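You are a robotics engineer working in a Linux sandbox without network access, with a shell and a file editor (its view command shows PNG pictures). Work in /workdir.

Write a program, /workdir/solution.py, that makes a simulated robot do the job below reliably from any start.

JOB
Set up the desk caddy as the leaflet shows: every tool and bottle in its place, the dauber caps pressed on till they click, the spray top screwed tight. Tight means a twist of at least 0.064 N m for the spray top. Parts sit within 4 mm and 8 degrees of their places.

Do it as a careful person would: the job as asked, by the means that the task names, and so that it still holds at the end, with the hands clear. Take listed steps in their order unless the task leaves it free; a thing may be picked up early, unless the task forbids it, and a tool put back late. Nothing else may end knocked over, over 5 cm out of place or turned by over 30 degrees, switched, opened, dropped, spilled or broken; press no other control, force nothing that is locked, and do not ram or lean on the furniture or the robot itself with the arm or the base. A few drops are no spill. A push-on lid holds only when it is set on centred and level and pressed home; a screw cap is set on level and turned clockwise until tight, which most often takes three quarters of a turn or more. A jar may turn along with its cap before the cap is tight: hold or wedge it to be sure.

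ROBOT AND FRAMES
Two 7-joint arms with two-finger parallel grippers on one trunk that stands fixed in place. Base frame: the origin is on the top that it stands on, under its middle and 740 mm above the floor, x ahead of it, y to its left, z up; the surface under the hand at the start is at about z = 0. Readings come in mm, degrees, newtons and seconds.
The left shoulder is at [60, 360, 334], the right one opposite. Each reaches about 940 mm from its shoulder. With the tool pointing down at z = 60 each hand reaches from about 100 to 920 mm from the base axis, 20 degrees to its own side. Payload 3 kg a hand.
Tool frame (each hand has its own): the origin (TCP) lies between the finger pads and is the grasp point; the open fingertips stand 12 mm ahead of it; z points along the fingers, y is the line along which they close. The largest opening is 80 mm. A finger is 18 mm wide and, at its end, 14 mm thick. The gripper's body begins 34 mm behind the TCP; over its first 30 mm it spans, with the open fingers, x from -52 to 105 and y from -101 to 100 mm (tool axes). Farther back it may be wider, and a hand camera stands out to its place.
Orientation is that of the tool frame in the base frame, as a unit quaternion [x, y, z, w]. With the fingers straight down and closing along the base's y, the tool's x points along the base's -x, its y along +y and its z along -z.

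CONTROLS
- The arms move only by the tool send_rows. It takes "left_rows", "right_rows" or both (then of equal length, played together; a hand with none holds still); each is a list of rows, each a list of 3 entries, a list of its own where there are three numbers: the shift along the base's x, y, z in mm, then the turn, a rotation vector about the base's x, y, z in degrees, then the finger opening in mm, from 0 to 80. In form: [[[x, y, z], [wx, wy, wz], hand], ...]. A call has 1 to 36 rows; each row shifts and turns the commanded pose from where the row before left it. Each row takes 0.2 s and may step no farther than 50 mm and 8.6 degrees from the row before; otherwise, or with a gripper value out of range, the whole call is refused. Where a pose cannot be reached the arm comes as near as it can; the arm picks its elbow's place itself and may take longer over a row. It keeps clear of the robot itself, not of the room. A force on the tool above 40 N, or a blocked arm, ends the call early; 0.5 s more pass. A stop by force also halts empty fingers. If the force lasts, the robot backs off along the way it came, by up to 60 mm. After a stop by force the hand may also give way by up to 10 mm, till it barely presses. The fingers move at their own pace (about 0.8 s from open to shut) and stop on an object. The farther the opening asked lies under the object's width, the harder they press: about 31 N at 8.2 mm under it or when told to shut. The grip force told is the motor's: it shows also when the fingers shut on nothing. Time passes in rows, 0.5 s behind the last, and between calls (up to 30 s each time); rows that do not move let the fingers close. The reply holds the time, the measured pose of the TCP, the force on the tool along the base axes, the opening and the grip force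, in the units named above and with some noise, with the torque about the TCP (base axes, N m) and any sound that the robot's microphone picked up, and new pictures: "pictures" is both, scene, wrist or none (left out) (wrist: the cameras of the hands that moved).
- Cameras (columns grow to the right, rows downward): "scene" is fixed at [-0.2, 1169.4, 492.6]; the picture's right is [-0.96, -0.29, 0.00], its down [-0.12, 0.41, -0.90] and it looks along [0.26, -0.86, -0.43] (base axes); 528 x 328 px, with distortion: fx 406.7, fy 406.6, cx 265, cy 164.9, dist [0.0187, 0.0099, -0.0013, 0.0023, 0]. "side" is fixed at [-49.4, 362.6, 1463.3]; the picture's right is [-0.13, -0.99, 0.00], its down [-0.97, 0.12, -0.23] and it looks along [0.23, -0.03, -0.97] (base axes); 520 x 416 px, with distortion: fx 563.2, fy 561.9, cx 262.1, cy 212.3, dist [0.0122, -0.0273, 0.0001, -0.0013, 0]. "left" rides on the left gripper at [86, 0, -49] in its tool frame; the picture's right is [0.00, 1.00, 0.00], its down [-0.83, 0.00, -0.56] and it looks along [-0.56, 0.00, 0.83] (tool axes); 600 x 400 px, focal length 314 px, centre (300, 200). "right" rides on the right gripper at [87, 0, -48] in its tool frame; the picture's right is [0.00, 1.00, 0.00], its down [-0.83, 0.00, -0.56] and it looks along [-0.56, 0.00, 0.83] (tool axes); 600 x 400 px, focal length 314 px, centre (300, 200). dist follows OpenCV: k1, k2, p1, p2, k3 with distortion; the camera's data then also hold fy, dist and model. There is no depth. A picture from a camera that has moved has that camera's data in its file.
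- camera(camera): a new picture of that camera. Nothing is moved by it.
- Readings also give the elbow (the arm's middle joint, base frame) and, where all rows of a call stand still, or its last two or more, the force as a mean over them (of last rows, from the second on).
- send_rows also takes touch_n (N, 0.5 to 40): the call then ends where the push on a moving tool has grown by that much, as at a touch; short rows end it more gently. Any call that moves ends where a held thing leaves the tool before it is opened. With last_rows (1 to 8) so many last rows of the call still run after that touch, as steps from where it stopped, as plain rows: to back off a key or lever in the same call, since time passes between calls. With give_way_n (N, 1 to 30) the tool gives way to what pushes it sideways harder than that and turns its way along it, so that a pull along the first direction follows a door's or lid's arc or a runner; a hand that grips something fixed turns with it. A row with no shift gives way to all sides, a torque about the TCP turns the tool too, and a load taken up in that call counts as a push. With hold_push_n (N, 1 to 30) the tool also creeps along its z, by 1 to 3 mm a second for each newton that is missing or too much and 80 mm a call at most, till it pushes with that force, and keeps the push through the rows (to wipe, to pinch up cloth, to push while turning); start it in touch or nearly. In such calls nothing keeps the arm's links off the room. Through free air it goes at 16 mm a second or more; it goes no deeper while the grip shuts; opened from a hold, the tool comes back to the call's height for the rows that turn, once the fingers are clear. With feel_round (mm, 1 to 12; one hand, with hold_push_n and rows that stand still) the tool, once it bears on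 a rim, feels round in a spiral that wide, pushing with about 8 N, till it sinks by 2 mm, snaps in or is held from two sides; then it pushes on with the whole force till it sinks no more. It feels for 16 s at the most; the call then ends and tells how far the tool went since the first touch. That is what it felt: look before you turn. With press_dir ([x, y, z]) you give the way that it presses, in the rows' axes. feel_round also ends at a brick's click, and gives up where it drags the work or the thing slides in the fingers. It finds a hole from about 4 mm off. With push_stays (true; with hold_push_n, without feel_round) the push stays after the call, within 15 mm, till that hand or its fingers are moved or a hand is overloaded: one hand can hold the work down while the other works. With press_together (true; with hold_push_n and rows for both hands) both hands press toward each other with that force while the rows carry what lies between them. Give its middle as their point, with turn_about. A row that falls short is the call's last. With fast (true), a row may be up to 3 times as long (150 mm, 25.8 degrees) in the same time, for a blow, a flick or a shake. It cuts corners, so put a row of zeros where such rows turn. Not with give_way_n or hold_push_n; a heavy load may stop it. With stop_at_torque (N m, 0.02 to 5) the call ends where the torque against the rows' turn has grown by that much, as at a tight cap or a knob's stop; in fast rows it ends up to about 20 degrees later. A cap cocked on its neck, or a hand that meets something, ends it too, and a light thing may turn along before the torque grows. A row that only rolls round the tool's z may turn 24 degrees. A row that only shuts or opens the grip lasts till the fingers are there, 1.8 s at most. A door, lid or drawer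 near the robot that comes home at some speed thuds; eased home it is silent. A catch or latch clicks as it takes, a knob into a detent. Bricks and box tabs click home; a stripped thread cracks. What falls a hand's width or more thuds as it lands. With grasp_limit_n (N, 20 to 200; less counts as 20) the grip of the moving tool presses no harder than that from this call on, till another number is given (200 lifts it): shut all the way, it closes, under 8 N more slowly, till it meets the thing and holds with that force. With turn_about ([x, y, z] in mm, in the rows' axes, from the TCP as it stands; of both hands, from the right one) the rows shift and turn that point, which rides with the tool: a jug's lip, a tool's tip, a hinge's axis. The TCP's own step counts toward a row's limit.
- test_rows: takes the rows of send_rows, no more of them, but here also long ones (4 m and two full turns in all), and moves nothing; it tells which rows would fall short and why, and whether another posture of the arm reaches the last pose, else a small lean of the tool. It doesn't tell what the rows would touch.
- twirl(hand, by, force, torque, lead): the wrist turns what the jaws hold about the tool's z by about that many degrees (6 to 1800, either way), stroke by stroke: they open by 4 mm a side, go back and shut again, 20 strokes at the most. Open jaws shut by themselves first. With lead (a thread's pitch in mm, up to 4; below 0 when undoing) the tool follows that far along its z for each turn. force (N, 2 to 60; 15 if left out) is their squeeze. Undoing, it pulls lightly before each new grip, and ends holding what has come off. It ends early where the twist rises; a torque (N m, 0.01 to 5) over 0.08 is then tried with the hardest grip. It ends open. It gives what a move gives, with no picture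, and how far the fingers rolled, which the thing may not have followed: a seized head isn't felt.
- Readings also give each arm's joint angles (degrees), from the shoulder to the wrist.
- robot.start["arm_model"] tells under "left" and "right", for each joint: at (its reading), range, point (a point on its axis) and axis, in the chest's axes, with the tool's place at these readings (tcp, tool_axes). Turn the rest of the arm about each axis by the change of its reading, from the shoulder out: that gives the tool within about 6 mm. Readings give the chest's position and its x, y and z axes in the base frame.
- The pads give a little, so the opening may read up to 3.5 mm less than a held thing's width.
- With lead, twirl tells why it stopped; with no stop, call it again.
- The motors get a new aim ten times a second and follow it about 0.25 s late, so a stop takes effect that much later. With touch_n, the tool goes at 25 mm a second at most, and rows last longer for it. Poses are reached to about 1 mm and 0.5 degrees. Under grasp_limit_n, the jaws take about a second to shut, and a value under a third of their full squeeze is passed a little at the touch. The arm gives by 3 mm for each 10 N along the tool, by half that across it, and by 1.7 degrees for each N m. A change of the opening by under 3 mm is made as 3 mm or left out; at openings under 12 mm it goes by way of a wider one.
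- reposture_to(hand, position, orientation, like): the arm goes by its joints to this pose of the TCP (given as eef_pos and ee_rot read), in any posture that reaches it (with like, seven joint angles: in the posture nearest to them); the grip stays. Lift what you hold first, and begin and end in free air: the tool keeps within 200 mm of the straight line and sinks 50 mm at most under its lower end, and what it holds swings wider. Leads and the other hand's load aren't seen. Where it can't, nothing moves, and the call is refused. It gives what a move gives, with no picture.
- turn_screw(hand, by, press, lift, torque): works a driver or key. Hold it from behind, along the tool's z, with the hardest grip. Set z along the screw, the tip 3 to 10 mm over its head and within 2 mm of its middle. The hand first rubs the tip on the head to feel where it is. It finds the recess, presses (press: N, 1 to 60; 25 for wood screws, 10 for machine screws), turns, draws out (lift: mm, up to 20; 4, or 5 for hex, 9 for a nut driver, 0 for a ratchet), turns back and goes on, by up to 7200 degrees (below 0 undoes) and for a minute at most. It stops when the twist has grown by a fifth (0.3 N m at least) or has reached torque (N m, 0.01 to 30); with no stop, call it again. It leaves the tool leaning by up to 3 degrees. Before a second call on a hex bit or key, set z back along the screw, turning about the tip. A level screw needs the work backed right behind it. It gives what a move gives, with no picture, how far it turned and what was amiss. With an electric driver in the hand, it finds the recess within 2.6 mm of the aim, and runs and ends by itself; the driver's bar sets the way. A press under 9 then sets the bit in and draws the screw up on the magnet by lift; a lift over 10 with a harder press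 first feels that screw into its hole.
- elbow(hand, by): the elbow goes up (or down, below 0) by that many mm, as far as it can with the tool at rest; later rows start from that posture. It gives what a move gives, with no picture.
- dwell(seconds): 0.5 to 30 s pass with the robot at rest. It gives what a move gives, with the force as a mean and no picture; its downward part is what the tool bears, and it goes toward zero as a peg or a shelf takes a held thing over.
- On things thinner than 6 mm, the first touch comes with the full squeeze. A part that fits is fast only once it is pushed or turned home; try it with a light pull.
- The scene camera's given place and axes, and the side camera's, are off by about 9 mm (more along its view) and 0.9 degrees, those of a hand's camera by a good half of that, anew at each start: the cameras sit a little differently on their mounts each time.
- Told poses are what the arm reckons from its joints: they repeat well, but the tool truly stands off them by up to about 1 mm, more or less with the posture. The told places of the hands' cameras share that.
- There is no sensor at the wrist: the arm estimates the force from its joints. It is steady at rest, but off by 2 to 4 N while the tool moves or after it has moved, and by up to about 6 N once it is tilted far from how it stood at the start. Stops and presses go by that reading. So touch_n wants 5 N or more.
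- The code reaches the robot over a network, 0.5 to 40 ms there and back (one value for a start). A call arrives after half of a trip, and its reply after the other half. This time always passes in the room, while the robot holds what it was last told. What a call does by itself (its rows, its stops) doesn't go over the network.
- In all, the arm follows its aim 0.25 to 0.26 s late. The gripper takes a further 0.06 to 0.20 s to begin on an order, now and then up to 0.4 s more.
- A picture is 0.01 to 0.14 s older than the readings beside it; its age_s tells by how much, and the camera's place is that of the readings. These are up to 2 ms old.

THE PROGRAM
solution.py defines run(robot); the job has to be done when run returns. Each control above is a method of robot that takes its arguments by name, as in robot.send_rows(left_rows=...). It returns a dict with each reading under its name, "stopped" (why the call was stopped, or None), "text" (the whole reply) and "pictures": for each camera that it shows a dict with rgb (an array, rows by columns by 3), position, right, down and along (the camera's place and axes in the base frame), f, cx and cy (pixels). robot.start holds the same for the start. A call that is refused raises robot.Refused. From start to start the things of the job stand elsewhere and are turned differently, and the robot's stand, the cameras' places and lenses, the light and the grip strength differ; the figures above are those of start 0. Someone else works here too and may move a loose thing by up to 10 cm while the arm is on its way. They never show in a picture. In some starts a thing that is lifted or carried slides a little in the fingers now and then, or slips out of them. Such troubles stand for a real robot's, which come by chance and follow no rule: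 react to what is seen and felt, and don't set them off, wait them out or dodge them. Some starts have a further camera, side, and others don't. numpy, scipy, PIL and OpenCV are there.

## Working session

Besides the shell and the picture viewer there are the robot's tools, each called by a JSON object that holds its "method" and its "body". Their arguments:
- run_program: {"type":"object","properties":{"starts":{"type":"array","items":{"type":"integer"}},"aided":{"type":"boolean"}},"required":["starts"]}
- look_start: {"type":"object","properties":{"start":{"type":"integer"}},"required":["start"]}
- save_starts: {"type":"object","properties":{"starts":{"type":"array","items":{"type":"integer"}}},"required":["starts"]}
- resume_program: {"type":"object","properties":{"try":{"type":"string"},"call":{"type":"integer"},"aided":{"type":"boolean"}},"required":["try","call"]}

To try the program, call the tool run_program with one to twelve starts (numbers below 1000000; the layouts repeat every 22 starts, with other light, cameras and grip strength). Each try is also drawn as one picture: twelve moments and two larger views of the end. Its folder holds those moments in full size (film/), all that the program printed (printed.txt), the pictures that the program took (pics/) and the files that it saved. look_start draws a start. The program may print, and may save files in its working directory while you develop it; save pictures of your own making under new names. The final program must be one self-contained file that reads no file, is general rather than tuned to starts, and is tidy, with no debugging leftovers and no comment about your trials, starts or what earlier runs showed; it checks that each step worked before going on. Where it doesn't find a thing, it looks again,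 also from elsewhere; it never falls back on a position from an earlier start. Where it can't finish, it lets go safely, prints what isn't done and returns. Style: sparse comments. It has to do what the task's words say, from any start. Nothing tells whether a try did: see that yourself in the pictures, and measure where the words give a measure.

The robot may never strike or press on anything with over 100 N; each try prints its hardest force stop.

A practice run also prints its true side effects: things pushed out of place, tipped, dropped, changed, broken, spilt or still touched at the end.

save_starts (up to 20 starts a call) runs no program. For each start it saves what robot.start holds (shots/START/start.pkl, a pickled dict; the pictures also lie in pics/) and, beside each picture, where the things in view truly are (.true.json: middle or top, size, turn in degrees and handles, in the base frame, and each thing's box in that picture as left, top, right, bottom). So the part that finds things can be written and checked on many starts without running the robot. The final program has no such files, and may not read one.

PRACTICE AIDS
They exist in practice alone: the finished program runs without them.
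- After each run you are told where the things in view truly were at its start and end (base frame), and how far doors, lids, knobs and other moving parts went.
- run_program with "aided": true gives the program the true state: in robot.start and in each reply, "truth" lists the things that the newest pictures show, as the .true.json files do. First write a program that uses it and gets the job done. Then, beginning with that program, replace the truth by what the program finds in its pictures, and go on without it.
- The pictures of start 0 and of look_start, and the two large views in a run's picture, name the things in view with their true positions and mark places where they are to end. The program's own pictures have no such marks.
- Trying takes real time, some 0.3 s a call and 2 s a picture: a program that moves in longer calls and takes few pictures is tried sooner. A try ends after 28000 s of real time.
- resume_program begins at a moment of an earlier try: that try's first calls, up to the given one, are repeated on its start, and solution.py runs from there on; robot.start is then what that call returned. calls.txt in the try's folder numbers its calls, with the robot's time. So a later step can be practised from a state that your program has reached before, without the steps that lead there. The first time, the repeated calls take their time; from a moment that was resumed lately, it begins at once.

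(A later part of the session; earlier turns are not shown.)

View /workdir/view/end706.png

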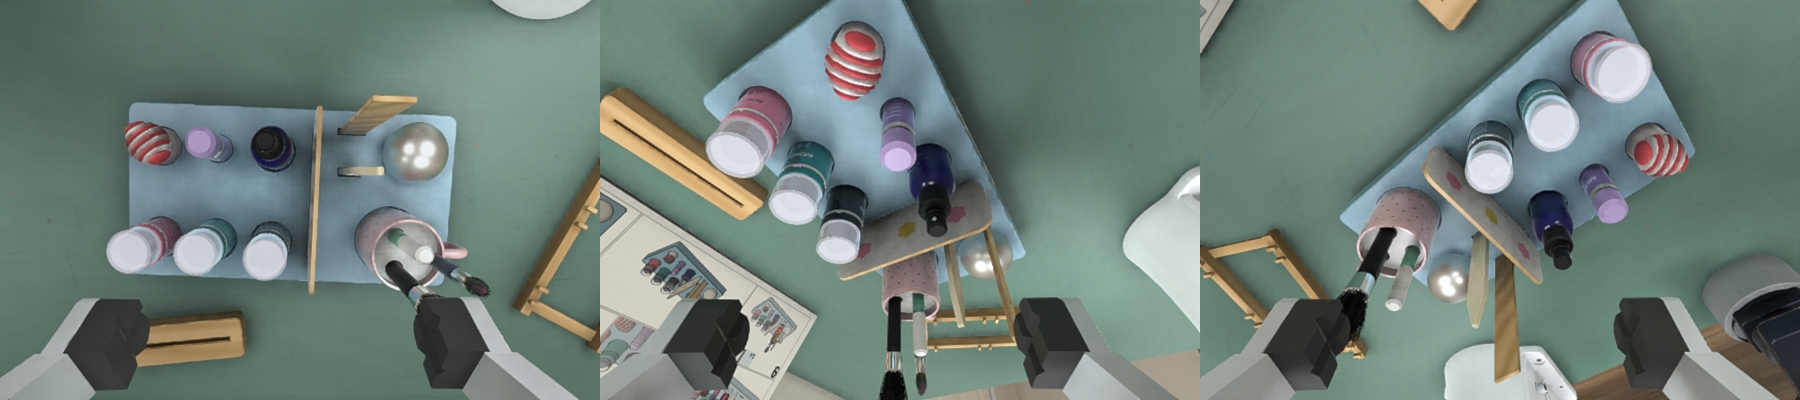

